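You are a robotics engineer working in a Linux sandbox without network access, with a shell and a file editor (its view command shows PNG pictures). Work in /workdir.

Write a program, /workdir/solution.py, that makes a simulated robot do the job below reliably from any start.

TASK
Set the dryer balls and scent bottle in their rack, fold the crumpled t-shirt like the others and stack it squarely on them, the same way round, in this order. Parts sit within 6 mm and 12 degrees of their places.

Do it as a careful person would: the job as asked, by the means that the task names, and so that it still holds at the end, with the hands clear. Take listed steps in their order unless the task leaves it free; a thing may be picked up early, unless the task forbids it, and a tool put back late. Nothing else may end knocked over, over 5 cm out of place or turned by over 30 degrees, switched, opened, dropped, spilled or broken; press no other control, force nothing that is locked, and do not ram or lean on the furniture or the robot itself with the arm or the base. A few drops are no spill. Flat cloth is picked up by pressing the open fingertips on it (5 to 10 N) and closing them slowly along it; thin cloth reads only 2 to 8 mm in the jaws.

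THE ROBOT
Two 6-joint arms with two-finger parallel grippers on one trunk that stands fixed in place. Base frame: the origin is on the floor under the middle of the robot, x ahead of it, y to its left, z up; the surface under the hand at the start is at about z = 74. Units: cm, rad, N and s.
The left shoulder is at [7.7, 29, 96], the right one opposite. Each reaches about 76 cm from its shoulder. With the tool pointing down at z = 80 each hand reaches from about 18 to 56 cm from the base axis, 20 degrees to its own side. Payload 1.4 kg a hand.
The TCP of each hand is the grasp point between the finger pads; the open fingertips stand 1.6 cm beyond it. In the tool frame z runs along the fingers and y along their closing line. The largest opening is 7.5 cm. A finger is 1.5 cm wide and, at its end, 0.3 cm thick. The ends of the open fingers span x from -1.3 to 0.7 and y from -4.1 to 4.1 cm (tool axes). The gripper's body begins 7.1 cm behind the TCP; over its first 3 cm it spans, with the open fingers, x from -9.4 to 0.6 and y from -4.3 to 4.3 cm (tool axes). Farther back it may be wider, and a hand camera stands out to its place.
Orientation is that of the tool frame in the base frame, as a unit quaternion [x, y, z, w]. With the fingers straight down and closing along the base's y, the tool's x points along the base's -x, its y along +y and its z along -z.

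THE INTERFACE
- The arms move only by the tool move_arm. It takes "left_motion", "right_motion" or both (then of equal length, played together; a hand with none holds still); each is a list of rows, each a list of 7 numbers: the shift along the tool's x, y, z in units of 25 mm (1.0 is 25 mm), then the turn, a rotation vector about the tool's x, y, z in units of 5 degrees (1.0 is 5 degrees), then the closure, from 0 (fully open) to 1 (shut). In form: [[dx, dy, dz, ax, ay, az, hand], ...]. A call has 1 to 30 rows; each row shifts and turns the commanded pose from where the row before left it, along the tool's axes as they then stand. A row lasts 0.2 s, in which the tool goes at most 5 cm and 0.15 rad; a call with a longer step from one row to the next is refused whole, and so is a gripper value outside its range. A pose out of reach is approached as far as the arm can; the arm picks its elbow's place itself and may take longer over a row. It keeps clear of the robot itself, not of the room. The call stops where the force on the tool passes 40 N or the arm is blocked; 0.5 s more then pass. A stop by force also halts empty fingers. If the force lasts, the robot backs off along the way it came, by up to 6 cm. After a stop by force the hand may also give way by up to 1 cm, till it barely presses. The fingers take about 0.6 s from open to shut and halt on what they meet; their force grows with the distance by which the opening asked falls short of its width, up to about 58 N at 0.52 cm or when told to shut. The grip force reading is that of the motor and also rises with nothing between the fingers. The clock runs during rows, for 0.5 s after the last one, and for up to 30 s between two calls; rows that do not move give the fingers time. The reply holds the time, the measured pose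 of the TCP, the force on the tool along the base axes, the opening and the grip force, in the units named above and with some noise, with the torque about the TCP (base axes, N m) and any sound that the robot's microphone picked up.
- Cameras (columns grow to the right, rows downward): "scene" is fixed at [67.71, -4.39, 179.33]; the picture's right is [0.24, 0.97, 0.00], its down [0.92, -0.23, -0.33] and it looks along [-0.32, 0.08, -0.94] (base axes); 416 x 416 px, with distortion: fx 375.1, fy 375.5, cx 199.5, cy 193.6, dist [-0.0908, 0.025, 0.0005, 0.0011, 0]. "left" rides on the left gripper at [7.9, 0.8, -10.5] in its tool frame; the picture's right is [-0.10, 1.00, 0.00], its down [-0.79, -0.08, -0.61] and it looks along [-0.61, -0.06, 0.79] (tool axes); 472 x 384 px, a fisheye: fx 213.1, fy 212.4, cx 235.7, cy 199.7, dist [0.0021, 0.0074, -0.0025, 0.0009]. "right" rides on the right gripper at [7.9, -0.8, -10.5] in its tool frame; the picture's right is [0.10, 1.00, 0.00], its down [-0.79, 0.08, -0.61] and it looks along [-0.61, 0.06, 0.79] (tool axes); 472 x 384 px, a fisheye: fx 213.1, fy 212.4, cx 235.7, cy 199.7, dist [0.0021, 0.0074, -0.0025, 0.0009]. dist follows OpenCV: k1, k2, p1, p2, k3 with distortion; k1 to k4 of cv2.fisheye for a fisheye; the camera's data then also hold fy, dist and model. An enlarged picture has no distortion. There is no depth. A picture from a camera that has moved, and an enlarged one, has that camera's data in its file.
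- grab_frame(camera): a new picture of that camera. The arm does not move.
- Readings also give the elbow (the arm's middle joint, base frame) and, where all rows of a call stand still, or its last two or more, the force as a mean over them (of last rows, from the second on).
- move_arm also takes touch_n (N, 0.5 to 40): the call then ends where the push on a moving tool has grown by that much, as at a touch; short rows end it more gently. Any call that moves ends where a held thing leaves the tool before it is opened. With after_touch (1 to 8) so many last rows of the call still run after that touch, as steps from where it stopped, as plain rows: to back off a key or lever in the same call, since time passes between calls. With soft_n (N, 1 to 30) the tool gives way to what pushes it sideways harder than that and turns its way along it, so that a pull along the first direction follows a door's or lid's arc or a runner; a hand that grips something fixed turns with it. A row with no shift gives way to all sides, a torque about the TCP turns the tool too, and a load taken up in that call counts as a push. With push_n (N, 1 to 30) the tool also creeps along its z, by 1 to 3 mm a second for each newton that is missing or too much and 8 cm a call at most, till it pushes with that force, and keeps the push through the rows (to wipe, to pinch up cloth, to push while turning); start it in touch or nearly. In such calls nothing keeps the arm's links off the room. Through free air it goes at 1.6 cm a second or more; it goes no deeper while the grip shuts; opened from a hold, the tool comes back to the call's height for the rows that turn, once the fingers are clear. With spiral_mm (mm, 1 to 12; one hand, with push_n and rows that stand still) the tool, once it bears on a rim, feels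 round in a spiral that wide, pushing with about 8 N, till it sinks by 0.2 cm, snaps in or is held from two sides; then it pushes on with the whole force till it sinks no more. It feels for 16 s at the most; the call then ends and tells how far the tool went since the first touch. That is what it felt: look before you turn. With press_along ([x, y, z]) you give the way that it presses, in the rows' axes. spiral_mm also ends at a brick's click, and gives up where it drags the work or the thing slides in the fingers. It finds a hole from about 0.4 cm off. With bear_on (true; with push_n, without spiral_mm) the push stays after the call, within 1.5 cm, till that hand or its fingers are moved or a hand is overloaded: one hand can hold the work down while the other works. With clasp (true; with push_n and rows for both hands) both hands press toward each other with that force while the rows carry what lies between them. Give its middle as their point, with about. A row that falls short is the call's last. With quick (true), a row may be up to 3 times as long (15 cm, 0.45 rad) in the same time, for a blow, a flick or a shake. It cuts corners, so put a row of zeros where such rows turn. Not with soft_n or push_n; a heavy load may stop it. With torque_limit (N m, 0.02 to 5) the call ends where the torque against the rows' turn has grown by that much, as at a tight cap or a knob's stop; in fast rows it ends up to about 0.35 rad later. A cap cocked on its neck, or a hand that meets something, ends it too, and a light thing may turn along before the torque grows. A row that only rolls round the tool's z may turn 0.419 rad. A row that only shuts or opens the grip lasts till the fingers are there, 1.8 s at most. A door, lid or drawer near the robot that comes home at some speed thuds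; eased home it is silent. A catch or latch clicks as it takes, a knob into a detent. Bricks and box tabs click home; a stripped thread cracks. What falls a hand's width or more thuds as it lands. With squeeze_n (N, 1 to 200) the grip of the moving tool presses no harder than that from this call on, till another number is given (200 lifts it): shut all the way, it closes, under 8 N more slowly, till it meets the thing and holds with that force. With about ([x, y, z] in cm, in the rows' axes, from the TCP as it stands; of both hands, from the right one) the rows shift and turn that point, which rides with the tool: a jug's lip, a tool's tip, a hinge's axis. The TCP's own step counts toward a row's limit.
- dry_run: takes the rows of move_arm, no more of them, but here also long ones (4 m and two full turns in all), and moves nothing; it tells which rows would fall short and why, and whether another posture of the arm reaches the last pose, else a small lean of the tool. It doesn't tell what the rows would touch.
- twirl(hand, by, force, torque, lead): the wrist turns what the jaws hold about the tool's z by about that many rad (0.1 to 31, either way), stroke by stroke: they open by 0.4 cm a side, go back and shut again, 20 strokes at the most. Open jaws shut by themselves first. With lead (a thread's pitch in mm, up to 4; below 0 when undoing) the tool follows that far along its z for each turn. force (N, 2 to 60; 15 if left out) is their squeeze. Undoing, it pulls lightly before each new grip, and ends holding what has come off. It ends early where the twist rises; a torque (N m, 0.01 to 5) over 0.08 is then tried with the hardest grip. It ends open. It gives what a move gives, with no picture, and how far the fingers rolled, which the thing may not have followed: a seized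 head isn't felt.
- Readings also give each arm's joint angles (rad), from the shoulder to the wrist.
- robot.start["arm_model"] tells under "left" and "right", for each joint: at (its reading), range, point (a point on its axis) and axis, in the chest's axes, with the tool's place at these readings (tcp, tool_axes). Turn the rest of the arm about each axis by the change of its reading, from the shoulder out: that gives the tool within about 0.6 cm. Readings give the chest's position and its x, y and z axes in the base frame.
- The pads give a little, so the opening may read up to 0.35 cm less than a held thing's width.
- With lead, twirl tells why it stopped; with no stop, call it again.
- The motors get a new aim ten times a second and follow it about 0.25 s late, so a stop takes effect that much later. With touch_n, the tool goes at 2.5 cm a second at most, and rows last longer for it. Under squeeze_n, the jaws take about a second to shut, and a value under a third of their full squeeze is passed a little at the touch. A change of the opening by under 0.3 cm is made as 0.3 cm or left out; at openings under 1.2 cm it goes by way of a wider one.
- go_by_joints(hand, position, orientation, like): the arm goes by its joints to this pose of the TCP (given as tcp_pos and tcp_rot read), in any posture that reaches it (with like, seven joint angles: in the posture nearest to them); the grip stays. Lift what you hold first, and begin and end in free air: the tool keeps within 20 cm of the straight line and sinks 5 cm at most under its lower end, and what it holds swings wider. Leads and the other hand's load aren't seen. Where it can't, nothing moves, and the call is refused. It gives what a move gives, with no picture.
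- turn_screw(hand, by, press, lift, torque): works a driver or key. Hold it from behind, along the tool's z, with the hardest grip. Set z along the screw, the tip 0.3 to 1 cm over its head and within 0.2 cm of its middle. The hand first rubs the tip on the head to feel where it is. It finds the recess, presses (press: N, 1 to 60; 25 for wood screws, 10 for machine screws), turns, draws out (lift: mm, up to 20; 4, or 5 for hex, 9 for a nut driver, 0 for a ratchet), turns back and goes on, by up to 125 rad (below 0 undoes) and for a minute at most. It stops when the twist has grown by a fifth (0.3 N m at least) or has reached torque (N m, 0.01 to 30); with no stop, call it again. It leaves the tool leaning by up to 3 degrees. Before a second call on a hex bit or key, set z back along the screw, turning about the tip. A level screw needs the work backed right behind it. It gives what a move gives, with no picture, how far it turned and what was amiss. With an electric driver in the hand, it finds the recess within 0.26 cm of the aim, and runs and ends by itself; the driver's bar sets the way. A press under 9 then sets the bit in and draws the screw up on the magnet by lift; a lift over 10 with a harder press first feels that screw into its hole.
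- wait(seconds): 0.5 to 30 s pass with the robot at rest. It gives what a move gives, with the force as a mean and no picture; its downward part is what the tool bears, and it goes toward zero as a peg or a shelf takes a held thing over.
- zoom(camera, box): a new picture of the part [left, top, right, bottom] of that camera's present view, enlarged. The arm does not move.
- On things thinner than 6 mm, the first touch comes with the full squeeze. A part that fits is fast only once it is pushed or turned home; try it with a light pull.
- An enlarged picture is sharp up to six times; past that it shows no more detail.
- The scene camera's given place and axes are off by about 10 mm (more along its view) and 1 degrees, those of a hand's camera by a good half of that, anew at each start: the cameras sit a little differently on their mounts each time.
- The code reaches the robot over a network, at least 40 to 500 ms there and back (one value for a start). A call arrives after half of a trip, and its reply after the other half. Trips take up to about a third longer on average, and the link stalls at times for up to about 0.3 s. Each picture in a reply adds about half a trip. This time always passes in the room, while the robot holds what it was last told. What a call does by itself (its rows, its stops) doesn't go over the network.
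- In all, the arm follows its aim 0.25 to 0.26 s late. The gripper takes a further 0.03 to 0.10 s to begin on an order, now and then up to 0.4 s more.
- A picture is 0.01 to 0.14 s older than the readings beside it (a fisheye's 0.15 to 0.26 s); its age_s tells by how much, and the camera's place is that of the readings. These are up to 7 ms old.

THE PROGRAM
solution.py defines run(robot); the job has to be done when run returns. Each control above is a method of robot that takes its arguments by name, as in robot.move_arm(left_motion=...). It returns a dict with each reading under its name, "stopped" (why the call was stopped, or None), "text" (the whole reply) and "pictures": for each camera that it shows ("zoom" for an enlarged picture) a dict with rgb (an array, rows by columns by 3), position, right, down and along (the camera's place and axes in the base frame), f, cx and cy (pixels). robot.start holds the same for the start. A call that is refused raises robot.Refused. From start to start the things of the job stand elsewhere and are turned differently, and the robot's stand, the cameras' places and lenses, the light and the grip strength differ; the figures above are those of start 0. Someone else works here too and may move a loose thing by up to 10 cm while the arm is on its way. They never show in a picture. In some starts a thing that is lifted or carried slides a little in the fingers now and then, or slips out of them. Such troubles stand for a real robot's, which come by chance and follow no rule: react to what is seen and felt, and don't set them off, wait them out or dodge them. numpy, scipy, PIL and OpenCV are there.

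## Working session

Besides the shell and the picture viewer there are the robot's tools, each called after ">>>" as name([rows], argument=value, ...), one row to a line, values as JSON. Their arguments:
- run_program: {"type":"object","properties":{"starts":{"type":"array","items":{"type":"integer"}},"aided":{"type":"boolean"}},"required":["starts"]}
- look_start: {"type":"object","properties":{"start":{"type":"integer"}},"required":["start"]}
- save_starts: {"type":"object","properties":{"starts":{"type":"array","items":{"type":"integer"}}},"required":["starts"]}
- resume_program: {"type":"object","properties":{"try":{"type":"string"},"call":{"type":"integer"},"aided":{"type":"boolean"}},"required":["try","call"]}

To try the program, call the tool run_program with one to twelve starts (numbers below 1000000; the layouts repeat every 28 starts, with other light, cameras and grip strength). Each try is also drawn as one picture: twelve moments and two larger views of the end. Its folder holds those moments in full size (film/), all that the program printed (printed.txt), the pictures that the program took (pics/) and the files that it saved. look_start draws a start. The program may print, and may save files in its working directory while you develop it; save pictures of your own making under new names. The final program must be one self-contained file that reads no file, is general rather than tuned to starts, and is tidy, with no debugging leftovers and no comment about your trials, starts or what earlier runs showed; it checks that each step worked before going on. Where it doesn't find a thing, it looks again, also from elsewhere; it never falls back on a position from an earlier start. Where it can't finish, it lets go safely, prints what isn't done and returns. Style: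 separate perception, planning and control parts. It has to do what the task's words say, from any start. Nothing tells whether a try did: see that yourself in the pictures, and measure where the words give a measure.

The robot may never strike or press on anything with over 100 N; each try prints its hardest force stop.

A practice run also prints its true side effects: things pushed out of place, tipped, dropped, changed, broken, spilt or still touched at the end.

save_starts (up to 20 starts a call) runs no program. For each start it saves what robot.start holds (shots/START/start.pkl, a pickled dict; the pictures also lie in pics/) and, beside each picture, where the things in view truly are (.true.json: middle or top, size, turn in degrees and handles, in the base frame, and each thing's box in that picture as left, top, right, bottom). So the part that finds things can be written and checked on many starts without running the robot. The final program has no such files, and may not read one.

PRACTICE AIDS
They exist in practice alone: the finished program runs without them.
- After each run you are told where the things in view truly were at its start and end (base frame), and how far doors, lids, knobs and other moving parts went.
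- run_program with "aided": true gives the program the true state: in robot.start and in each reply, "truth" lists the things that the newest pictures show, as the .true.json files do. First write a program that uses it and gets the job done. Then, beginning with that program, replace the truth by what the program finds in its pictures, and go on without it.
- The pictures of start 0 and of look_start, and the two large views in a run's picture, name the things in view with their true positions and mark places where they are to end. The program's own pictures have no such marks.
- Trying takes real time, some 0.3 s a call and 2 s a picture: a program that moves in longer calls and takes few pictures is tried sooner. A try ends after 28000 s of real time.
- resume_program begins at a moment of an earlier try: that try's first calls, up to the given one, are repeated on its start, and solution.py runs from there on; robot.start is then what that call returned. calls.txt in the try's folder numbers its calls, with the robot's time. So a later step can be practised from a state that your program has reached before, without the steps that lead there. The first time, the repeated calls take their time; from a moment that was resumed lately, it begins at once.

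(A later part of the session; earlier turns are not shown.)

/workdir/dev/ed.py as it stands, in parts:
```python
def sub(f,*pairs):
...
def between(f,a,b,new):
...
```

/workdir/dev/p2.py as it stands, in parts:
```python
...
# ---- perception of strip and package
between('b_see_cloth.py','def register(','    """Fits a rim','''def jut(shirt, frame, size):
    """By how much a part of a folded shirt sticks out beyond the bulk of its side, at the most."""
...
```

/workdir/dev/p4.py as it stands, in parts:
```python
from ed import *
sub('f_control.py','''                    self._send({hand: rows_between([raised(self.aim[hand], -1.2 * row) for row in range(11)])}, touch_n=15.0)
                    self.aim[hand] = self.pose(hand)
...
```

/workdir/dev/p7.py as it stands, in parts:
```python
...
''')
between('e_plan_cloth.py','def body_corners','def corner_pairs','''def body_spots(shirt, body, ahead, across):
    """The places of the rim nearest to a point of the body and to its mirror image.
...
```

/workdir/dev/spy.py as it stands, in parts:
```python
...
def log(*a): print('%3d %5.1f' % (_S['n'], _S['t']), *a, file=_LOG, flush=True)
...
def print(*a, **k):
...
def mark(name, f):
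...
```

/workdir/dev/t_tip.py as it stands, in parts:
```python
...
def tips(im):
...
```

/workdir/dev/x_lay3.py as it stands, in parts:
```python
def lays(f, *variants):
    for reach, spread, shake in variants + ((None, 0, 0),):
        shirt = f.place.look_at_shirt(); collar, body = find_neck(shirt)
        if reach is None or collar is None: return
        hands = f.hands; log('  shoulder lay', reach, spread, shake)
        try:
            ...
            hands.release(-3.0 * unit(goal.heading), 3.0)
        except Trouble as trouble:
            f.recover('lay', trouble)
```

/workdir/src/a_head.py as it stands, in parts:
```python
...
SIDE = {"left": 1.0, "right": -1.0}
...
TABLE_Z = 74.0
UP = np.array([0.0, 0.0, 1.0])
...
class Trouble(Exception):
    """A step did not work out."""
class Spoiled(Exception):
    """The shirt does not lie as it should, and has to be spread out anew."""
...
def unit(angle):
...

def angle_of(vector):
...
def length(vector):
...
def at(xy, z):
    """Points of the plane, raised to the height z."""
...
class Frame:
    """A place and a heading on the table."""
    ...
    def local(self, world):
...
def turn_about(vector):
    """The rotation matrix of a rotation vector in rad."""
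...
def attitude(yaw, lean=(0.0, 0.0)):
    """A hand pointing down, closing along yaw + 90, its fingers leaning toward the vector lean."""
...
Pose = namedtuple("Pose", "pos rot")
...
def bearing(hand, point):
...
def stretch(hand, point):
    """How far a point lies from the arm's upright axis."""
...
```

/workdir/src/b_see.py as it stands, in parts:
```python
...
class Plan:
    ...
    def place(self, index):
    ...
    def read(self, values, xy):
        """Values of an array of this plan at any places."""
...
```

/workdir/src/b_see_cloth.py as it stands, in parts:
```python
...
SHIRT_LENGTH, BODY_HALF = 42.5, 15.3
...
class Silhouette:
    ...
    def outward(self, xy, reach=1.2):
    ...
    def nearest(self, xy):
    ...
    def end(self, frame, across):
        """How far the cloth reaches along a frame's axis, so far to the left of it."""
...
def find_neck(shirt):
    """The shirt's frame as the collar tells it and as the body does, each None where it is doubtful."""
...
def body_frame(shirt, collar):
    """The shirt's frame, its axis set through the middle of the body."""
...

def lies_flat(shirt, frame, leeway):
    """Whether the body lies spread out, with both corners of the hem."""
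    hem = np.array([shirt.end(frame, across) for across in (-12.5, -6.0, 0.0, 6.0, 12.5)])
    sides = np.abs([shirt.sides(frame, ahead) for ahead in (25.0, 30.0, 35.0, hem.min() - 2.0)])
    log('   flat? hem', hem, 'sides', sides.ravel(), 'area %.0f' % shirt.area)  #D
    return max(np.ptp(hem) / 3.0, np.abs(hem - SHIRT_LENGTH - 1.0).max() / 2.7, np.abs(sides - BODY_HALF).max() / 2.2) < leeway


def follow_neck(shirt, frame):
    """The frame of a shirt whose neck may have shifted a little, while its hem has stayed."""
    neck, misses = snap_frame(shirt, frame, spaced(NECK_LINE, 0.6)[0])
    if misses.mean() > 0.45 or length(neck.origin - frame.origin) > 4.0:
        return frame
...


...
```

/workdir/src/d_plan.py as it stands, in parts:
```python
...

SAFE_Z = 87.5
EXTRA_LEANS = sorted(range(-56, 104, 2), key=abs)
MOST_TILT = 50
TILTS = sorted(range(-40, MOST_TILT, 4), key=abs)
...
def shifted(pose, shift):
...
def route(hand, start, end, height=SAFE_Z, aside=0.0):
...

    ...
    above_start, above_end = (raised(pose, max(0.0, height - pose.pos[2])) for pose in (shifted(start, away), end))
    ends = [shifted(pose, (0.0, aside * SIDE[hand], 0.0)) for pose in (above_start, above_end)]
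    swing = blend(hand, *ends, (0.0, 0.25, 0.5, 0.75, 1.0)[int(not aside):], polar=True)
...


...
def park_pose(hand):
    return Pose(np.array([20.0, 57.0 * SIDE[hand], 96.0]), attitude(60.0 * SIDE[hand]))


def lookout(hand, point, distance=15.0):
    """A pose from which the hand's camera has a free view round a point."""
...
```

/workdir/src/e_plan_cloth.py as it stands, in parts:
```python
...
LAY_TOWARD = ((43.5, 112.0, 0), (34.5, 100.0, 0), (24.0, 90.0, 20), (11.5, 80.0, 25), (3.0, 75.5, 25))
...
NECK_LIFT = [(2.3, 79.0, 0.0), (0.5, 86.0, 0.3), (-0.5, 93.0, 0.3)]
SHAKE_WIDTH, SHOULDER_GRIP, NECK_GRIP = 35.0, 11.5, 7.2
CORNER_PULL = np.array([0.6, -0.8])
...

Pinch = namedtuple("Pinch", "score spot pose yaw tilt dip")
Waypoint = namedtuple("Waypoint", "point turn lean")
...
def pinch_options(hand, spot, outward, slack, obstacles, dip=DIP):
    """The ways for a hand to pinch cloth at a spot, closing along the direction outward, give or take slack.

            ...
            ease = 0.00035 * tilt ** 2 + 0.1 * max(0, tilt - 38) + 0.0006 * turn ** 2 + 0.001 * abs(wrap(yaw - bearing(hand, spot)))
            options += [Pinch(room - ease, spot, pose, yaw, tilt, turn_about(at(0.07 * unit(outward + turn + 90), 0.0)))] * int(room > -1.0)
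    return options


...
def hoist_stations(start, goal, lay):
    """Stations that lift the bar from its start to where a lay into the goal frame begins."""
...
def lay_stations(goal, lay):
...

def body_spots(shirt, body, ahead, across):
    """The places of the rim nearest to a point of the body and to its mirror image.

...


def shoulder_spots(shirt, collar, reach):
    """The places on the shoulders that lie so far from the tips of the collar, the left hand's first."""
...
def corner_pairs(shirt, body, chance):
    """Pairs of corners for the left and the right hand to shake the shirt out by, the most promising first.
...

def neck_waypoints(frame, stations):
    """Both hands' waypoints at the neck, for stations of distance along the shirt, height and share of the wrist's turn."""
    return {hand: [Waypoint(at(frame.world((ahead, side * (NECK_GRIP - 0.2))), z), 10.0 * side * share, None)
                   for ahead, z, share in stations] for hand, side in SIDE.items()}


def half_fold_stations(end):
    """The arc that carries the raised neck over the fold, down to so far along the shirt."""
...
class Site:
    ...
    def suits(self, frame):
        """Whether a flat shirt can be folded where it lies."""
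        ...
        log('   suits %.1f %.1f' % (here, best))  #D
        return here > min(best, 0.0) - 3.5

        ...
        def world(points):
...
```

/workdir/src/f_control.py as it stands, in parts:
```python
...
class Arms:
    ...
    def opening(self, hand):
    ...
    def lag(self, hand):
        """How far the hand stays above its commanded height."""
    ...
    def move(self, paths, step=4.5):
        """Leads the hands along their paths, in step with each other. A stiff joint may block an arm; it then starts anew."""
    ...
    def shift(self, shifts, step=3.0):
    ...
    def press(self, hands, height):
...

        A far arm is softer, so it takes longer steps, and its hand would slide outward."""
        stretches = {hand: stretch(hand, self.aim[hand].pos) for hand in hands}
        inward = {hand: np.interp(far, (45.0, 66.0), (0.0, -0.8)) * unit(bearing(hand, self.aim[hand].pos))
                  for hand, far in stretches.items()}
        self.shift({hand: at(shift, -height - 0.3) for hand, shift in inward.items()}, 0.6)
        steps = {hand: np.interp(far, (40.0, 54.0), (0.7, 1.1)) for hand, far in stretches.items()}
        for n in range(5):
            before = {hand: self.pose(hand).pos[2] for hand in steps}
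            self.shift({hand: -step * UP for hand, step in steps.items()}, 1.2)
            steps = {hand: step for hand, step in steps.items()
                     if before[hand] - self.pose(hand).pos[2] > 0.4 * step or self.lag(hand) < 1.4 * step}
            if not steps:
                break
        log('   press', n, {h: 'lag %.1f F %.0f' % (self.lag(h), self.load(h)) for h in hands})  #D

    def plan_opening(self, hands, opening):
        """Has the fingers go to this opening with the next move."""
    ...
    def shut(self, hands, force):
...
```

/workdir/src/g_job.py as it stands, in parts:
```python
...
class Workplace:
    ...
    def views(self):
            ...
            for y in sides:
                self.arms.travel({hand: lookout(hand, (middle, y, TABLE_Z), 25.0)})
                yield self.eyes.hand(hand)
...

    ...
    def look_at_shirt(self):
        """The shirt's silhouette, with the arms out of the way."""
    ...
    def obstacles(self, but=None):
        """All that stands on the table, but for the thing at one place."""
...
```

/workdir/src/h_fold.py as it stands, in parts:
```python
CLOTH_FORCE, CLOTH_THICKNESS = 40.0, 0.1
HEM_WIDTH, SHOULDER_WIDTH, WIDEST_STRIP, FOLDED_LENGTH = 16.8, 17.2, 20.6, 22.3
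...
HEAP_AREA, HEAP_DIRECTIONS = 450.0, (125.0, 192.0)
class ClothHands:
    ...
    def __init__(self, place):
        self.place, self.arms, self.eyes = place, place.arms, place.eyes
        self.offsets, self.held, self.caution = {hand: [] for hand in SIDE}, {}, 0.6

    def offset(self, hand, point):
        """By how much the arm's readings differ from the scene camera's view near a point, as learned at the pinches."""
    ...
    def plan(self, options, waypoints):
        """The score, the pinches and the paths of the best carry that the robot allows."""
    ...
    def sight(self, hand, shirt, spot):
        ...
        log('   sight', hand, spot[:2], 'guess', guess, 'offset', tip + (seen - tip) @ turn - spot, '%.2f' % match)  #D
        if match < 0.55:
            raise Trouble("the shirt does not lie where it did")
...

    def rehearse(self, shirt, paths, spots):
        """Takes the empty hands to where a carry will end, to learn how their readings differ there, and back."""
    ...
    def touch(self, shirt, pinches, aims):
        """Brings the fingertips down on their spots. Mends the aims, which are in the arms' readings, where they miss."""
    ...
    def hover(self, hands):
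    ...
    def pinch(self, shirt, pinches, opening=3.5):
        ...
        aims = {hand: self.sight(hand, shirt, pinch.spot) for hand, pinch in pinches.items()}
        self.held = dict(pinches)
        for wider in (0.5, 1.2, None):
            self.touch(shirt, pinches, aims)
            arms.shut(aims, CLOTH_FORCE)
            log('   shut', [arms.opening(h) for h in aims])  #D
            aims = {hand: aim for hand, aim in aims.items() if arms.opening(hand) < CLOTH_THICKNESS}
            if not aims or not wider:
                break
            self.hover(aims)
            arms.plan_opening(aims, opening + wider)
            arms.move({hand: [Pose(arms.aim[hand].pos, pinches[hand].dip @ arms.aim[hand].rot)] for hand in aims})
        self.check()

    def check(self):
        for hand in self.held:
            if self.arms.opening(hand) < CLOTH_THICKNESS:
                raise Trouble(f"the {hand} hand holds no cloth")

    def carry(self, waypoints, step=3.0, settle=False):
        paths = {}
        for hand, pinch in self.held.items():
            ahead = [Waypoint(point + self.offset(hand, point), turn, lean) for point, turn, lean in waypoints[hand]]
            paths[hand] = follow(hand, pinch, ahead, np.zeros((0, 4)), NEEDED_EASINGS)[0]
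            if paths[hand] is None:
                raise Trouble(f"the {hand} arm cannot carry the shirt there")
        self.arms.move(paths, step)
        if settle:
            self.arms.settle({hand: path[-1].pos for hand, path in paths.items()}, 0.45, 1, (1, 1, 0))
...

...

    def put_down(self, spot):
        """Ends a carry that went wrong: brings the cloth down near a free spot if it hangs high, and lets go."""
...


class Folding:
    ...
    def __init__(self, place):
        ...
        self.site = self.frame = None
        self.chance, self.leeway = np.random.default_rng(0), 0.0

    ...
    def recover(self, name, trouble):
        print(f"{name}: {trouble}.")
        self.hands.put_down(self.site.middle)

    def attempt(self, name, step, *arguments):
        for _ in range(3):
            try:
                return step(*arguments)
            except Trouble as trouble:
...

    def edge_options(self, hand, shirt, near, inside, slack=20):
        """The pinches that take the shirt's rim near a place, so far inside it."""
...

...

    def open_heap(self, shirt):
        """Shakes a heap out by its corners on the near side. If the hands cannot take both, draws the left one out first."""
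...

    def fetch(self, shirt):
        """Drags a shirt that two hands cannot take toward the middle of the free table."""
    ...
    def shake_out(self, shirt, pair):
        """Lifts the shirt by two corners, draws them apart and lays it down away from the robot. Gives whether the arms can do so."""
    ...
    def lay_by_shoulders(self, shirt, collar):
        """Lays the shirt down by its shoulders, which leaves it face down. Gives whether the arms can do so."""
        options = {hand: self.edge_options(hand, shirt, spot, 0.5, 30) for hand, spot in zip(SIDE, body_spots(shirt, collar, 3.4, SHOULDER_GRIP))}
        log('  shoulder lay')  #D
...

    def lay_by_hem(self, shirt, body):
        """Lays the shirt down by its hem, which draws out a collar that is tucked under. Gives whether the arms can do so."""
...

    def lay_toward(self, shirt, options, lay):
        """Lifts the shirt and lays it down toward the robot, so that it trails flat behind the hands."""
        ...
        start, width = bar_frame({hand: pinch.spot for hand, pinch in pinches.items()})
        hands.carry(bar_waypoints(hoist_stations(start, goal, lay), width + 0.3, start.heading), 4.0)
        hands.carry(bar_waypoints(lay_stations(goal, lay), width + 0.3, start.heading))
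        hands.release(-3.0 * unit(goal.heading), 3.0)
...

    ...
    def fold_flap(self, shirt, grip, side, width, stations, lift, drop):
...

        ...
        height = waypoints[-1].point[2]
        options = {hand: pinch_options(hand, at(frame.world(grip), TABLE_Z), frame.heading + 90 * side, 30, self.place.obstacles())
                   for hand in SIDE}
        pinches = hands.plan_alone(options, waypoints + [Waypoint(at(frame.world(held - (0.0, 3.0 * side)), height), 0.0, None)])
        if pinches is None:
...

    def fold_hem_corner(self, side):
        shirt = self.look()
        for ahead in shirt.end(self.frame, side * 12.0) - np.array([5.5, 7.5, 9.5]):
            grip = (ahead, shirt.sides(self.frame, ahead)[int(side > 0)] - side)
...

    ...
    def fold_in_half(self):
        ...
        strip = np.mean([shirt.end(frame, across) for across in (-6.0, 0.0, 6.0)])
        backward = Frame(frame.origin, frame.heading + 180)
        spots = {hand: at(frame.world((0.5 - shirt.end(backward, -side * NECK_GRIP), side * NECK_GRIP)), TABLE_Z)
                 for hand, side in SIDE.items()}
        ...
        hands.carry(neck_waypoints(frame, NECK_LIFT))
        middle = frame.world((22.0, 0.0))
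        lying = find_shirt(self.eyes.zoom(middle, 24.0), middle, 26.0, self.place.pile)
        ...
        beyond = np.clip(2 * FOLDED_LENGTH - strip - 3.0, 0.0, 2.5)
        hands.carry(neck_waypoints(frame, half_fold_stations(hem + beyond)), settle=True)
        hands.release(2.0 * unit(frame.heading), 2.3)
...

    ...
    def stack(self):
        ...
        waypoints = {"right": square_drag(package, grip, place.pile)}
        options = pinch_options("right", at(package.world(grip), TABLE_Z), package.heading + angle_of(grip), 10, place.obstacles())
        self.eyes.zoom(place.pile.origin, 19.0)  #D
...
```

```bash
cd /workdir; sed -n 268,300p src/g_job.py; sed -n 1,140p src/b_see.py; cat dev/ed.py dev/mock.py dev/build.sh
```

```text
                pose, before = self.arms.aim[hand], self.place.rack.world(spot)
                self.place.look_at_rack()
                self.arms.travel({hand: shifted(raised(pose, 1.5), at(self.place.rack.world(spot) - before, 0.0))})
        raise Trouble("the rack is not seen from the hand")

    # The balls

    def choose_ball(self):
        """The hand and the ball that are easiest, the left hand being the one that reaches the rack."""
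        options = []
        for hand, (index, ball) in itertools.product(SIDE, enumerate(self.place.balls)):
            grip = best_grip(hand, at(ball, BALL_Z), BALL_HOLD, FULL_OPENING, self.place.obstacles(ball), failed=self.failed)
            if grip:
                doubt = sum(length(ball - other) < 2.0 for other in self.place.false_balls) + (not on_table(self.place.table, ball))
                options.append((grip.score - 0.55 * (hand == "right") - doubt, hand, index, grip))
        if not options:
            raise Trouble("no ball is in reach")
        return max(options, key=first)[1:]

    def take_ball(self, hand, index, grip):
        place, arms = self.place, self.arms
        expected, leeway = place.balls.pop(index), 3.3 + 1.2 * min(len(self.failed), 2)
        self.failed.append(grip.pose)
        arms.park([OTHER[hand]])
        arms.travel({hand: raised(grip.pose, HOVER)})
        view = self.eyes.hand(hand)
        near = [ball for ball in find_balls(view, place.table, expected, 7.0) if length(ball - expected) < leeway]
        centre, match = fit_ball(view, at(min(near, key=lambda ball: length(ball - expected), default=expected), BALL_Z))
        log('ball', hand, expected, 'tilt', grip.tilt, 'score %.1f' % grip.score, 'seen', centre - at(expected, BALL_Z), '%.2f' % match, len(near), tr('dryer', centre))  #D
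        seated = (length(place.rack.world(SEATS[place.filled]) - centre[:2]) < 2.2).any()
        if match < (0.28 if near else 0.6) or length(centre[:2] - expected) > leeway or seated:
            place.false_balls += [expected] * int(not near or seated)
            raise Trouble("the ball is not where it was")
# ----------------------------------------------------------------------------------------------
# Perception
# ----------------------------------------------------------------------------------------------

FINGER_APEX = np.array([0.6, 3.94, 1.6])
LEVEL_AXES = np.array([(0.0, 1.0, 0.0), (-0.835, 0.0, -0.55), (-0.55, 0.0, 0.835)])
LEVEL_F = 400.0
PICTURE_LAG = 0.45


def ramp(values, zero, one):
    return np.clip((values - zero) / (one - zero), 0.0, 1.0)


def peak_index(values):
    return np.unravel_index(values.argmax(), values.shape)


def tones(rgb):
    """Log brightness, warmth (red over blue) and greenness (green over red)."""
    logs = np.log(rgb.astype(np.float32) + 4)
    return np.stack([logs.mean(axis=-1), logs[..., 0] - logs[..., 2], logs[..., 1] - logs[..., 0]], axis=-1)


class View:
    """A picture with its camera. Tones are counted from those of the bare table."""

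    def __init__(self, picture, wood=(0.0, 0.0, 0.0)):
        self.tone = tones(np.asarray(picture["rgb"])) - np.float32(wood)
        self.lit = np.asarray(picture["rgb"]).max(axis=-1) > 6
        self.position = np.array(picture["position"], float)
        self.axes = np.array([picture["right"], picture["down"], picture["along"]], float)
        self.focal = np.array([picture["f"], picture.get("fy", picture["f"])], float)
        self.centre = np.array([picture["cx"], picture["cy"]], float)
        self.dist, self.fisheye = picture.get("dist"), picture.get("model") == "fisheye"
        self.tool, self.opening, self.screens = None, 0.0, []

    def pixels(self, points):
        x, y, z = np.moveaxis((np.asarray(points, float) - self.position) @ self.axes.T, -1, 0)
        k = self.dist
        if self.fisheye:
            r = np.maximum(np.hypot(x, y), 1e-9)
            t = np.arctan2(r, z)
            scale = t * np.polyval([k[3], k[2], k[1], k[0], 1.0], t * t) / r
            x, y = x * scale, y * scale
        else:
            x, y = x / np.maximum(z, 1e-3), y / np.maximum(z, 1e-3)
            if k is not None:
                r2 = x * x + y * y
                gain = np.polyval([k[4], k[1], k[0], 1.0], r2)
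                x, y = (x * gain + 2 * k[2] * x * y + k[3] * (r2 + 2 * x * x),
                        y * gain + k[2] * (r2 + 2 * y * y) + 2 * k[3] * x * y)
        return np.stack([x, y], axis=-1) * self.focal + self.centre

    def tone_at(self, points):
        """The tones at a 2-D array of points."""
        uv = self.pixels(points).astype(np.float32)
        return cv2.remap(self.tone, uv, None, cv2.INTER_LINEAR, borderMode=cv2.BORDER_REPLICATE)

    def sees(self, points):
        """Whether each point is in plain view."""
        uv = np.round(np.clip(self.pixels(points), -1, self.lit.shape[::-1])).astype(int)
        seen = np.pad(self.lit, (0, 1))[uv[..., 1], uv[..., 0]]
        rays = points - self.position
        reach = length(rays)
        if self.fisheye:
            seen &= rays @ self.axes[2] > 0.48 * reach
        if self.tool is not None:
            seen &= ~self._behind_own_hand(rays)
        for centre, radius in self.screens:
            along = rays @ (centre - self.position) / reach
            seen &= (length(centre - self.position) ** 2 - along ** 2 > radius ** 2) | (along < 0) | (along > reach)
        return seen

    def _behind_own_hand(self, rays):
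        def levelled(tool_rays):
            x, y, z = np.moveaxis(tool_rays @ LEVEL_AXES.T, -1, 0)
            return LEVEL_F * x / np.maximum(z, 1e-3), LEVEL_F * y / np.maximum(z, 1e-3)

        u, v = levelled(rays @ self.tool.rot)
        camera = (self.position - self.tool.pos) @ self.tool.rot
        hidden = np.zeros(u.shape, bool)
        for side in (-1, 1):
            apex = np.array([FINGER_APEX[0], side * (FINGER_APEX[1] - 3.75 + self.opening / 2), FINGER_APEX[2]])
            apex_u, apex_v = levelled(apex - camera)
            out, down = side * (u - apex_u), v - apex_v
            hidden |= (down > 170) | ((down > -8) & (out > -13) & (out < 12 + np.maximum(0.7 * down, 1.3 * down - 35)))
        return hidden

    def miss(self, points, centre):
        """By how much the lines of sight to the points miss a centre."""
        rays = points - self.position
        return length(np.cross(rays, centre - self.position)) / length(rays)

    def onto(self, ray, z):
        return self.position + ray * (z - self.position[2]) / ray[2]


class Plan:
    """The view from straight above of a level plane; the arrays are indexed by x, then y."""

    def __init__(self, view, centre, half, z, step):
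        count = np.ceil(np.broadcast_to(half, 2) / step).astype(int)
        self.step, self.origin = step, np.asarray(centre, float)[:2] - count * step
        self.xy = self.place(np.moveaxis(np.indices(2 * count + 1), 0, -1))
        self.seen = view.sees(at(self.xy, z))
        self.light, self.warm, self.green = np.moveaxis(view.tone_at(at(self.xy, z)), -1, 0)

    def place(self, index):
        return self.origin + np.asarray(index) * self.step

    def read(self, values, xy):
        """Values of an array of this plan at any places."""
        index = np.moveaxis((np.asarray(xy) - self.origin) / self.step, -1, 0)
        flat = ndimage.map_coordinates(np.float32(values), index.reshape(2, -1), order=1, mode="nearest")
        return flat.reshape(index.shape[1:])

    def ring_mean(self, values, inner, outer, known=None):
        """The mean of the known values in a ring round each cell, and the known share of that ring."""
        reach = int(outer / self.step) + 1
        radius = self.step * np.hypot(*np.mgrid[-reach:reach + 1, -reach:reach + 1])
        kernel = ramp(radius, outer + self.step / 2, outer - self.step / 2)
        if inner > 0:
            kernel *= ramp(radius, inner - self.step / 2, inner + self.step / 2)
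        kernel = np.float32(kernel / kernel.sum())
        known = np.float32(self.seen if known is None else known)
        share = cv2.filter2D(known, -1, kernel, borderType=cv2.BORDER_CONSTANT)
        total = cv2.filter2D(np.float32(values) * known, -1, kernel, borderType=cv2.BORDER_CONSTANT)
        return total / np.maximum(share, 1e-3), share

    def peaks(self, values, least, apart):
        """The places of the local maxima, the highest first."""
        found, values = [], values.copy()
        while values.max() > least:
            found.append(self.place(peak_index(values)))
            values[length(self.xy - found[-1]) < apart] = least
        return found

    def teal(self):
        return ramp(self.green, 0.24, 0.48)
def sub(f,*pairs):
    f='/workdir/src/'+f.replace('.py','')+'.py'; s=open(f).read()
    for a,b in zip(pairs[::2],pairs[1::2]):
        assert s.count(a)==1,(f,s.count(a),a[:70]); s=s.replace(a,b)
    open(f,'w').write(s)
def between(f,a,b,new):
    f='/workdir/src/'+f.replace('.py','')+'.py'; s=open(f).read(); assert s.count(a)==1,(f,s.count(a),a); i=s.index(a); j=s.index(b,i+1) if b else len(s)
    open(f,'w').write(s[:i]+new+s[j:])
# smoke test of the cloth part with ideal arms and replayed pictures
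import sys,os; os.chdir('/tmp'); sys.path.insert(0,'/workdir/dev')
exec(open("/workdir/dev/lib.py").read())
exec(open('/workdir/dev/spy.py').read().replace("open('log.txt', 'a')","sys.stdout"))
mark=keep=lambda *a:None
RUN='048/0'; line=[l for l in open('/workdir/runs/048_start0/marks.txt') if l.startswith('spread')][0]; state=eval(line.split(' ',2)[2])
class Fake:
    Refused=ValueError
    def __init__(s): s.start=cam.load(0); s.p=dict(state['arms']['aim']); s.o={h:7.5 for h in SIDE}
    def r(s,**k):
        d=dict(stopped=None,time_s=0,text='every',pictures=s.start['pictures'])
        for h,(p,R) in s.p.items(): d.update({h+'_tcp_pos':[p[0],p[1],max(p[2],74-(R@FINGERTIP)[2])],h+'_tcp_rot':Rotation.from_matrix(R).as_quat(),h+'_opening':s.o[h],h+'_ft_force':[0,0,0],h+'_joint angles':[0]*7})
        return d
    def move_arm(s,**k):
        for h in SIDE:
            for row in k.get(h+'_motion',[]):
                assert length(row[:3])<=2 and length(row[3:6])*5<8.6 and len(k[h+'_motion'])<=30
                p,R=s.p[h]; s.p[h]=Pose(p+R@np.array(row[:3])*2.5,R@turn_about(np.radians(5)*np.array(row[3:6]))); s.o[h]=max(.2,7.5*(1-row[6]))
        return s.r()
    def dry_run(s,**k): assert len(k['left_motion'])<=30; return s.r()
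    wait=grab_frame=go_by_joints=r
f=restore(Fake(),0,{k:{n:v for n,v in d.items() if n!='shakes'} for k,d in state.items()})
seq=iter(eval(sys.argv[1]) if len(sys.argv)>1 else [159,187,203,203,218,232,244,257]+[280]*9)
def look():
    n=next(seq); print('LOOK',n); return find_shirt(getview(RUN,n),(48,-8),36,f.place.pile)
f.place.look_at_shirt=look; f.eyes.zoom=lambda *a:getview(RUN,270); f.eyes.hand=lambda h:getview(RUN,303 if f.arms.aim['right'].pos[2]<0 else 277)
f.hands.sight=lambda h,s,spot:spot; f.hands.keep=None; package_faults=lambda *a:{}; f.hands.miss=lambda *a:np.zeros(3); f.place.find_pile=lambda:None; f.place.look_at_pile=lambda *a:True
t=time.time(); _print(f.run(),time.time()-t)
#!/bin/bash
# build.sh [extra dev files]: concatenates the source parts into solution.py
cd /workdir; cat src/*.py $(for f in "$@"; do echo dev/$f; done) > solution.py; python3 -m py_compile solution.py; date
```

```bash
cd /workdir/dev; cat > e_tmp.py <<'EOF'
from ed import *
sub('b_see', "self.lit = np.asarray(picture[\"rgb\"]).max(axis=-1) > 6\n", "",
    "picture.get(\"model\") == \"fisheye\"\n", "picture.get(\"model\") == \"fisheye\"\n        self.lit = (np.asarray(picture[\"rgb\"]).max(axis=-1) > 6) | (not self.fisheye)\n")
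s=open('/workdir/src/b_see.py').read().replace("np.float32(wood)\n                self.position","np.float32(wood)\n        self.position"); open('/workdir/src/b_see.py','w').write(s)

sub('d_plan', """    return Pose(np.array([20.0, 57.0 * SIDE[hand], 96.0]), attitude(60.0 * SIDE[hand]))""",
"""    place, yaw = PARKING[hand]
    return Pose(np.array(place), attitude(yaw))""",
"SAFE_Z = 87.5\n", "SAFE_Z = 87.5\nPARKING = {\"left\": ((20.0, 57.0, 96.0), 60.0), \"right\": ((25.0, -50.0, 96.0), -46.0)}\n",
"""    ends = [shifted(pose, (0.0, aside * SIDE[hand], 0.0)) for pose in (above_start, above_end)]""",
"""    ends = [shifted(pose, (0.0, SIDE[hand] * np.clip(44.0 - SIDE[hand] * pose.pos[1], 0.0, aside), 0.0))
            for pose in (above_start, above_end)]""")
sub('g_job', """lookout(hand, (middle, y, TABLE_Z), 25.0)""", """lookout(hand, (middle, max(y, self.table.left - 108.0), TABLE_Z), 25.0)""")

between('f_control', "        stretches = {hand: stretch(hand, self.aim[hand].pos) for hand in hands}", "        log('   press'",
'''        stretches = {hand: stretch(hand, self.aim[hand].pos) for hand in hands}
        self.shift({hand: at(np.interp(far, (45.0, 66.0), (0.0, -0.8)) * unit(bearing(hand, self.aim[hand].pos)),
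                             np.interp(far, (36.0, 48.0), (0.35, -0.3)) - height) for hand, far in stretches.items()}, 0.6)
        full = {hand: np.interp(far, (40.0, 54.0), (0.7, 1.1)) for hand, far in stretches.items()}
        steps = dict(full)
        for n in range(6):
            before = {hand: self.pose(hand).pos[2] for hand in steps}
            self.shift({hand: -step * UP for hand, step in steps.items()}, 1.2)
            sunk = {hand: before[hand] - self.pose(hand).pos[2] for hand in steps}
            lacks = {hand: max(1.55 * full[hand] - self.lag(hand), 0.5 * (sunk[hand] > 0.45 * steps[hand])) for hand in steps}
            steps = {hand: np.clip(lack, 0.35, full[hand]) for hand, lack in lacks.items() if lack > 0.15}
            if not steps:
                break
''')

sub('e_plan_cloth',
"SHAKE_WIDTH, SHOULDER_GRIP, NECK_GRIP = 35.0, 11.5, 7.2", "SHAKE_WIDTH, SHOULDER_GRIP, NECK_GRIP = 35.0, 13.8, 7.2\nSHOULDER_REACHES = (10.0, 8.5, 7.0)",
'"score spot pose yaw tilt dip"', '"score spot pose yaw tilt outward"',
"options += [Pinch(room - ease, spot, pose, yaw, tilt, turn_about(at(0.07 * unit(outward + turn + 90), 0.0)))] * int(room > -1.0)",
"options += [Pinch(room - ease, spot, pose, yaw, tilt, outward + turn)] * int(room > -1.0)",
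"def body_spots(", '''def shoulder_lay(reach):
    """The lay that puts the collar in its place when the hands hold the shoulders so far from its tips."""
    return LAY_TOWARD[:1] + tuple((ahead + 0.45 * reach - 2.65, z, lean) for ahead, z, lean in LAY_TOWARD[1:])


def body_spots(''',
'''def neck_waypoints(frame, stations):
    """Both hands' waypoints at the neck, for stations of distance along the shirt, height and share of the wrist's turn."""
    return {hand: [Waypoint(at(frame.world((ahead, side * (NECK_GRIP - 0.2))), z), 10.0 * side * share, None)''',
'''def neck_grips(strip, frame, wider):
    """Where each hand takes the neck end of the strip (in its frame): beside the collar, short of the rounded corner."""
    backward, grips = Frame(frame.origin, frame.heading + 180), {}
    for hand, side in SIDE.items():
        across = side * (np.clip(side * strip.sides(frame, 4.5)[int(side > 0)] - 1.7, 5.6, NECK_GRIP) + wider)
        grips[hand] = (0.5 - strip.end(backward, -across), across)
    return grips


def neck_waypoints(frame, grips, stations):
    """Both hands' waypoints at the neck, for stations of distance along the shirt, height and share of the wrist's turn."""
    return {hand: [Waypoint(at(frame.world((ahead, grips[hand][1] - 0.1 * side)), z), 10.0 * side * share, None)''',
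"return here > min(best, 0.0) - 3.5", "return here > min(best, 0.0) - 3.5 and frame.origin[0] > self.table.near + 0.3")

between('b_see_cloth', "def lies_flat(", "def follow_neck", '''def lies_flat(shirt, frame, leeway):
    """Whether the body and the sleeves lie spread out. What is folded in later may be curled a little."""
    hem = np.array([shirt.end(frame, across) for across in (-9.0, -4.5, 0.0, 4.5, 9.0)])
    sides = np.abs([shirt.sides(frame, ahead) for ahead in (25.0, 30.0, 35.0, hem.min() - 4.0)]) - BODY_HALF
    across = frame.local(shirt.rim)[:, 1]
    faults = (np.ptp(hem) / 3.0, np.abs(hem - SHIRT_LENGTH - 1.0).max() / 2.7, sides.max() / 2.6, -sides.min() / 3.3,
              (22.0 - min(across.max(), -across.min())) / 5.5)
    log('   flat? hem', hem, 'sides', sides.ravel(), 'area %.0f' % shirt.area, np.array(faults))  #D
    return max(faults) < leeway


''')

sub('h_fold',
"if match < 0.55:", "if match < 0.4:",
"CLOTH_FORCE, CLOTH_THICKNESS = 40.0, 0.1", "CLOTH_FORCE, CLOTH_THICKNESS = 40.0, (0.1, 1.6)",
"self.offsets, self.held, self.caution = {hand: [] for hand in SIDE}, {}, 0.6", "self.offsets, self.held, self.caution = {hand: [] for hand in SIDE}, {}, 0.6")
between('h_fold', "        self.held = dict(pinches)\n", "    def carry(", '''        self.held = dict(pinches)
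        for wider, dip in ((0.5, 0.0), (1.2, 0.07), (None, None)):
            self.touch(shirt, self.held, aims)
            arms.shut(aims, CLOTH_FORCE)
            log('   shut', [arms.opening(h) for h in aims])  #D
            aims = {hand: aim for hand, aim in aims.items() if not self.holds(hand)}
            if not aims or not wider:
                break
            self.hover(aims)
            arms.plan_opening(aims, opening + wider)
            for hand in aims:
                inward = at(-0.6 * unit(pinches[hand].outward), 0.0)
                aims[hand] = aims[hand] + inward
                self.held[hand] = self.held[hand]._replace(spot=self.held[hand].spot + inward)
            arms.move({hand: [Pose(arms.aim[hand].pos + 0.1 * UP, turn_about(at(dip * unit(pinches[hand].outward + 90), 0.0)) @ arms.aim[hand].rot)]
                       for hand in aims})
        self.check()

    def holds(self, hand):
        return CLOTH_THICKNESS[0] <= self.arms.opening(hand) <= CLOTH_THICKNESS[1]

    def check(self):
        for hand in self.held:
            if not self.holds(hand):
                raise Trouble(f"the {hand} hand holds no cloth")

''')
between('h_fold', "    def put_down(self, spot):", "        except Trouble as trouble:\n            print(f\"Putting", '''    def put_down(self):
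        """Ends a carry that went wrong: brings cloth that hangs high back to where it was taken, and lets go."""
        if self.arms.unsure == set(SIDE):
            self.caution = min(self.caution + 0.4, 1.8)
        try:
            if any(self.arms.aim[hand].pos[2] > 84.0 for hand in self.held):
                self.arms.move({hand: [shifted(pinch.pose, self.offset(hand, pinch.spot) + 4.5 * UP)] for hand, pinch in self.held.items()})
''')
sub('h_fold',
"        self.hands.put_down(self.site.middle)\n", "        self.mishaps += 1\n        self.hands.put_down()\n",
"self.chance, self.leeway = np.random.default_rng(0), 0.0", "self.chance, self.leeway, self.mishaps = np.random.default_rng(0), 0.0, 0",
"""        for _ in range(3):
            try:
                return step(*arguments)""", """        self.mishaps = 0
        for _ in range(3):
            try:
                return step(*arguments)""")
between('h_fold', "    def edge_options(", "    def open_heap(", '''    def options(self, hand, spot, outward, slack):
        """The pinches at a spot on the table. After mishaps, chance has a say in which is best."""
        options = pinch_options(hand, at(spot, TABLE_Z), outward, slack, self.place.obstacles())
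        return [option._replace(score=option.score + self.chance.normal(0.0, 0.08 * min(self.mishaps, 3))) for option in options]

    def edge_options(self, hand, shirt, near, inside, slack):
        """The pinches that take the shirt's rim near a place, so far inside it."""
        rim = shirt.nearest(near + self.chance.normal(0.0, 0.6 * min(self.mishaps, 3), 2))
        spot = rim - inside * shirt.outward(rim)
        return self.options(hand, spot, angle_of(shirt.outward(rim)), slack) if spot[0] > self.place.table.near + 1.2 else []

    # Spreading

    def spread(self, heaped):
        """Lays the shirt out flat and face down, with the collar toward the robot."""
        lays, self.mishaps = [], 0
        for count in range(20):
            mark('spread', self)  #D
            try:
                shirt = self.place.look_at_shirt()
                collar, body = find_neck(shirt)
                if collar and not shirt.face_up:
                    self.frame = body_frame(shirt, collar)
                    if lies_flat(shirt, self.frame, 0.9 + 0.04 * count) and self.site.suits(self.frame):
                        return
                self.lay_anew(shirt, collar, body, lays, heaped and count < 3)
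                self.mishaps = 0
            except Trouble as trouble:
                self.recover("Spreading the shirt", trouble)
        raise Spoiled("it could not be spread out")

    def lay_anew(self, shirt, collar, body, lays, heaped):
        """Lays the shirt down by the best hold that it offers, and notes which; no hold is tried on and on."""
        if collar and lays.count("shoulders") < 4:
            lays.append("shoulders")
            if self.lay_by_shoulders(shirt, collar):
                return
        if body and lays.count("hem") < 2:
            lays.append("hem")
            if self.lay_by_hem(shirt, body):
                return
        lays.clear()
        if heaped and shirt.area < HEAP_AREA:
            self.open_heap(shirt)
        elif not any(self.shake_out(shirt, pair) for pair in corner_pairs(shirt, body, self.chance)):
            self.fetch(shirt)

''')
between('h_fold', "        options = {hand: self.edge_options(hand, shirt, spot, 0.5, 30) for hand, spot in zip(SIDE, body_spots(", "    def lay_by_hem", '''        for reach in SHOULDER_REACHES:
            log('  shoulder lay', reach)  #D
            spots = shoulder_spots(shirt, collar, reach)
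            options = {hand: self.edge_options(hand, shirt, spot, 0.5, 30) for hand, spot in zip(SIDE, spots)}
            if length(spots[0] - spots[1]) > 20.0 and self.lay_toward(shirt, options, shoulder_lay(reach)):
                return True
        return False

''')
sub('h_fold', "hoist_stations(start, goal, lay), width + 0.3,", "hoist_stations(start, goal, lay), width + 0.5,",
"lay_stations(goal, lay), width + 0.3,", "lay_stations(goal, lay), width + 0.5,",
"np.array([5.5, 7.5, 9.5])", "np.array([5.5, 7.5, 9.5, 11.5])",
"""        options = {hand: pinch_options(hand, at(frame.world(grip), TABLE_Z), frame.heading + 90 * side, 30, self.place.obstacles())
                   for hand in SIDE}
""", """        options = {hand: self.options(hand, frame.world(grip), frame.heading + 90 * side, 30) for hand in SIDE}
""")
between('h_fold', "        backward = Frame(frame.origin, frame.heading + 180)\n", "        middle = frame.world((22.0, 0.0))", '''        for wider in (0.0, 0.6, 1.2):
            grips = neck_grips(shirt, frame, wider)
            options = {hand: self.options(hand, frame.world(grips[hand]), frame.heading + 180 - 10 * side, 20) for hand, side in SIDE.items()}
            waypoints = neck_waypoints(frame, grips, NECK_LIFT + half_fold_stations(strip - 12.0))
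            _, pinches, paths = hands.plan(options, waypoints)
            log('   half', frame.origin, '%.1f strip %.1f' % (frame.heading, strip), np.array(list(grips.values())).ravel())  #D
            if pinches:
                hands.rehearse(shirt, paths, {hand: at(waypoints[hand][-1].point, TABLE_Z) for hand in SIDE})
                break
        hands.pinch(shirt, pinches)
        hands.carry(neck_waypoints(frame, grips, NECK_LIFT))
''')
sub('h_fold', "neck_waypoints(frame, half_fold_stations(hem + beyond))", "neck_waypoints(frame, grips, half_fold_stations(hem + beyond))",
"""options = pinch_options("right", at(package.world(grip), TABLE_Z), package.heading + angle_of(grip), 10, place.obstacles())""",
"""options = self.options("right", package.world(grip), package.heading + angle_of(grip), 10)""")
EOF
python e_tmp.py; sed -n 26,38p ../src/b_see.py; cd ..; dev/build.sh spy.py; python dev/mock.py 2>&1 | tail -30 | cut -c1-220
```

```text
    """A picture with its camera. Tones are counted from those of the bare table."""

    def __init__(self, picture, wood=(0.0, 0.0, 0.0)):
        self.tone = tones(np.asarray(picture["rgb"])) - np.float32(wood)
        self.position = np.array(picture["position"], float)
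        self.axes = np.array([picture["right"], picture["down"], picture["along"]], float)
        self.focal = np.array([picture["f"], picture.get("fy", picture["f"])], float)
        self.centre = np.array([picture["cx"], picture["cy"]], float)
        self.dist, self.fisheye = picture.get("dist"), picture.get("model") == "fisheye"
        self.lit = (np.asarray(picture["rgb"]).max(axis=-1) > 6) | (not self.fisheye)
        self.tool, self.opening, self.screens = None, 0.0, []

    def pixels(self, points):
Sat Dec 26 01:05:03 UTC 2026
 74   0.0    crease -8.9 held [13.  -1.5] [ 6  8 10 12 14 16 18 20] [-9.  -9.2 -9.1 -9.1 -9.2 -9.2 -9.4 -9.7]
 75   0.0    carried {'right': (array([0., 0., 0.]), 0.2)}
 75   0.0    crease -8.9 held [12.6 -0.8] [ 6  8 10 12 14 16 18 20] [-9.  -9.2 -9.1 -9.1 -9.2 -9.2 -9.4 -9.7]
 76   0.0    carried {'right': (array([0., 0., 0.]), 0.2)}
 76   0.0    crease -8.9 held [12.2 -0.1] [ 6  8 10 12 14 16 18 20] [-9.  -9.2 -9.1 -9.1 -9.2 -9.2 -9.4 -9.7]
LOOK 257
 78   0.0 PRINT LOOK 257
 78   0.0 strip [27.4 -6.9] [-7.7 -7.9 -8.1 -8.6 -9.  -9.4 -9.6] [7.5 8.3 8.6 9.4 9.4 8.9 8.5] 
 78   0.0    width -9.7 9.5
 79   0.0    gap 4.1 margin 1.3
 79   0.0    half [27.4 -6.8] 6.6 strip 43.8 [ 0.9  5.8  0.8 -6. ]
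 82   0.0   pinch {'left': (array([27.6, -0.9]), 266, 38, 0.5), 'right': (array([ 28.9, -12.7]), 276, -24, 0.6)}
 88   0.0    press 2 {'left': 'lag 1.1 F 0', 'right': 'lag 1.1 F 0'}
 89   0.0    shut [0.2, 0.2]
 90   0.0    carried {'left': (array([-0., -0.,  0.]), 0.2), 'right': (array([0., 0., 0.]), 0.2)}
 90   0.0    hem 32.1 aside -0.5 
 91   0.0    carried {'left': (array([-0., -0.,  0.]), 0.2), 'right': (array([0., 0., 0.]), 0.2)}
LOOK 280
 93   0.0 PRINT LOOK 280
 93   0.0 package [53.5 -4.2] 9.6 size [22.2 20.8] fill 0.88 
 93   0.0    grip [-8.7 -7.8]
 93   0.0    direction 24
 94   0.0   pinch {'right': (array([ 46.2, -13.3]), -38, 0, 0.9)}
 99   0.0    press 1 {'right': 'lag 1.2 F 0'}
100   0.0    shut [0.2]
102   0.0    carried {'right': (array([ 0., -0.,  0.]), 0.2)}
103   0.0 held 
106   0.0 over 
107   0.0 end 
[] 13.648927211761475
```

```bash
cd /workdir; cat dev/c.sh dev/r.sh; grep -n -A14 "cap offset" runs/056_start1/log.txt | cut -c1-230 | head -40; echo; grep -n "" runs/056_start22/log.txt | sed -n 1,60p | cut -c1-220 | grep -v "seat \|again" | head -40
```

```text
#!/bin/bash
# c.sh run/start [pattern to drop] : the cloth part of a log, short
sed -n '/ shirt \[/,$p' /workdir/runs/${1/\//_start}/log.txt | grep -vE "${2:-carried|site|sight|press|miss}" | sed -E 's/array\(//g; s/\]\),/]/g; s/ +/ /g; s/np.float64//g; s/ top [0-9.]+ wall [0-9]+//; s/'"'"'//g' | cut -c1-${3:-190}
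#!/bin/bash
# r.sh run pattern: greps the logs of a run
for d in /workdir/runs/$1_start*; do echo "== ${d##*start}"; grep -E "$2" $d/log.txt | cut -c1-${3:-170}; done
15: 68  96.4    cap offset [-0.1  0. ] [(0.99, np.float64(1.0)), (0.52, np.float64(0.0)), (0.64, np.float64(0.0))] TRUE middle-socket [ 0.3 -0.  -1.3] tilt 0
16- 68  96.4 PRINT Racking a bottle: the bottle does not stand in its socket.
17- 79  96.4 bottle candidates [(0.82, [84.0, 47.0], np.float64(0.0)), (0.67, [32.0, -34.0], np.float64(0.0)), (0.66, [65.0, 11.0], np.float64(1.0))]
18- 79  96.4 survey [ 32.2  93.2 -76.8  46.5] balls 6 [0 0 0 0 0 0] [83.8 47.1 75.2]
19- 79  96.4 PRINT Racking a bottle: the fallen bottle is out of reach.
20- 90  96.4 bottle candidates [(0.88, [84.0, 47.0], np.float64(0.0)), (0.74, [32.0, -34.0], np.float64(0.0)), (0.56, [92.0, 40.0], np.float64(0.0))]
21- 90  96.4 survey [ 32.2  93.2 -76.8  46.5] balls 6 [0 0 0 0 0 0] [84.1 47.1 75.2]
22- 92 114.9 ball left [35.7 -5. ] tilt 0 score 1.6 seen [-1.7  1.9  0.4] 0.97 1 true-seen [-0.4  0.2 -0.4]
23-101 129.0    seat 1 tilt 44 score 0.4 err [-0.2  0.   0.5] vs plan [-2.   0.3 -0.2]
24-106 136.4 ball left [45.  -5.1] tilt 12 score 1.4 seen [-2.2  1.7  0.4] 0.97 1 true-seen [-0.3  0.3 -0.4]
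25-115 150.3    seat 0 tilt 48 score -0.2 err [-0.2 -0.   0.8] vs plan [-2.7  0.5  0.4]
26-120 157.9 ball left [50.8  4.6] tilt 12 score 1.4 seen [-2.3  1.3  0.6] 0.95 1 true-seen [-0.2  0.2 -0.6]
27-129 171.4    seat 3 tilt 28 score 0.8 err [-0.3 -0.2  0.5] vs plan [-1.9  0.4 -0.4]
28-135 183.1 ball right [ 44.8 -15.4] tilt 0 score 1.6 seen [-2.9  2.8  0.9] 0.97 0 true-seen [ 0.3 -0.6 -0.9]
29-135 183.1 PRINT Racking a ball: the ball is not where it was.

1:  6   6.2 rack [35.8 36.8] 302.0 0.6024092435836792
2:  8  10.8 rack close [36.5 35.4 72.6] 0.62 scene [35.8 37.  74.2] true-seen [-1.6  0.9  2.3]
3: 19  14.9 bottle candidates [(1.23, [28.0, -9.0], np.float64(1.0)), (0.53, [42.0, 7.0], np.float64(1.0)), (0.49, [77.0, 28.0], np.float64(1.0))]
4: 19  14.9 survey [ 16.5  76.8 -65.8  56.2] balls 6 [0 0 0 0 0 0] [28.  -9.1 74. ]
5: 21  27.6 bottle left [28.  -9.1 74. ] tilt 0 score 1.6 seen [-1.7  1.9  0. ] 0.87 true-seen [ 0.6 -0.3  3.2]
6: 30  43.0    socket tilt 14 14 score 1.3 foot [-0.4  0.   3.7]
7: 32  44.0    way [-2.5  0.2 -5.5] slid [-0.2 -0.1 -0.1] up [-0.2 -0.   1. ] 0.89 0.98 TRUE middle-socket [ 1.3 -0.7  5.7] tilt 15
8: 34  46.6    way [-0.7  0.3 -2.4] slid [-0.2 -0.  -0.1] up [-0.2 -0.1  1. ] 0.98 0.99 TRUE middle-socket [-0.4 -0.8  2.3] tilt 15
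9: 38  52.7    down [ 0.9  0.2 -0.2] [-1.1, -1.2, 5.4]
10: 45  62.6    swept 6 [-0.3 -0.  -0.9] [4.6, 1.8, 2.8]
11: 46  62.6    way [-0.6 -0.2  0.4] slid [-0.5 -0.1 -0.2] up [-0.4 -0.1  0.9] 0.97 0.99 TRUE middle-socket [-1.3 -0.5 -0.7] tilt 24
12: 46  62.6    right True slack 3.9
13: 51  69.1    socket: top [ 0.  -0.   5.2] [-0.  0.  1.] 0.93 0.97 TRUE middle-socket [-0.1 -0.2 -1.3] tilt 0
14: 54  73.2    cap offset [-0.1  0.1] [(0.94, np.float64(1.0)), (0.58, np.float64(0.0)), (0.4, np.float64(0.0))] TRUE middle-socket [-0.1 -0.2 -1.3] tilt 0
15: 56  78.6 ball left [36.6 15.7] tilt 0 score 1.6 seen [-1.9  1.5  0.2] 0.96 1 true-seen [ 0.6 -0.  -0.2]
17: 70 101.7 ball left [46.5 17.1] tilt 0 score 1.6 seen [-2.1  1.4  0.1] 0.97 1 true-seen [ 0.6  0.1 -0.1]
19: 85 129.9 ball left [26.8  3.1] tilt 0 score 1.4 seen [-1.6  2.   0.2] 0.99 1 true-seen [ 0.6 -0.3 -0.2]
21: 99 152.8 ball left [57.6  8.3] tilt 20 score 1.2 seen [-2.4  1.7  0.1] 0.99 1 true-seen [ 0.6  0.1 -0.1]
23:115 178.8 ball left [ 35.  -20.6] tilt 28 score 1.0 seen [-1.5  2.4  0.3] 0.98 1 true-seen [ 0.4 -0.2 -0.3]
25:129 202.2 ball left [19.5 -5.1] tilt -28 score 0.6 seen [-1.4  2.2  1.2] 0.64 0 true-seen [ 0.6 -0.4 -1.2]
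26:130 204.3    !! SHORT {'left hand out of reach, approached as far as the arm can': "row 2 (row 2: the arm would meet the robot's body; short by 1.6 cm and 0.0 rad)"} {'left': array([18.6, -3.5, 82. ]), 'right': array(
27:130 204.3 PRINT Racking a ball: the arm fell short of a pose.
28:131 206.8    !! SHORT {'left hand out of reach, approached as far as the arm can': 'row 8 (row 8: joint 4 at its end (1 is at the shoulder); short by 4.1 cm and 0.07 rad)'} {'left': array([33.3,  7.3, 89.5]), 'right':
29:131 206.8 PRINT Clearing the table: the arm fell short of a pose.
30:135 211.4 survey [ 16.5  76.8 -65.8  56.2] balls 1 [0 1 1 1 1 1] [44.9 40.8 74.5]
31:136 217.6    !! SHORT {'left hand out of reach, approached as far as the arm can': "row 20 (row 20: the arm would meet the robot's body; short by 3.2 cm and 0.0 rad)"} {'left': array([19.7, -5.4, 87.5]), 'right': arra
32:136 217.6 PRINT Racking a ball: the arm fell short of a pose.
33:137 221.1    !! SHORT {'left hand out of reach, approached as far as the arm can': 'row 12 (row 12: joint 4 at its end (1 is at the shoulder); short by 1.0 cm and 0.0 rad)'} {'left': array([40.4, 28.2, 94. ]), 'right'
34:137 221.1 PRINT Clearing the table: the arm fell short of a pose.
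35:141 224.9 survey [ 16.5  76.8 -65.8  56.2] balls 1 [0 1 1 1 1 1] [44.9 40.8 74.5]
36:143 231.1 ball left [19.5 -5.1] tilt -28 score -0.0 seen [-1.1  2.1  0.7] 0.44 1 true-seen [ 0.3 -0.3 -0.7]
37:144 233.3    !! SHORT {'left hand out of reach, approached as far as the arm can': "row 2 (row 2: the arm would meet the robot's body; short by 0.7 cm and 0.0 rad)"} {'left': array([18.3, -3.2, 81.2]), 'right': array(
38:144 233.3 PRINT Racking a ball: the arm fell short of a pose.
39:148 239.5 survey [ 16.5  76.8 -65.8  56.2] balls 1 [0 1 1 1 1 1] [44.9 40.8 74.5]
40:149 245.6    !! SHORT {'left hand out of reach, approached as far as the arm can': "row 20 (row 20: the arm would meet the robot's body; short by 3.3 cm and 0.0 rad)"} {'left': array([19.5, -5. , 87.4]), 'right': arra
41:149 245.6 PRINT Racking a ball: the arm fell short of a pose.
42:150 249.0    !! SHORT {'left hand out of reach, approached as far as the arm can': 'row 12 (row 12: joint 4 at its end (1 is at the shoulder); short by 1.1 cm and 0.0 rad)'} {'left': array([40.3, 28.5, 94. ]), 'right'
43:150 249.0 PRINT Clearing the table: the arm fell short of a pose.
44:154 252.8 survey [ 16.5  76.8 -65.8  56.2] balls 1 [0 1 1 1 1 1] [44.9 40.8 74.5]
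45:155 258.3    !! SHORT {'right hand out of reach, approached as far as the arm can': "row 17 (row 17: the arm would meet the robot's body; short by 3.4 cm and 0.0 rad)"} {'left': array([20.1, 57. , 96.5]), 'right': arr
```

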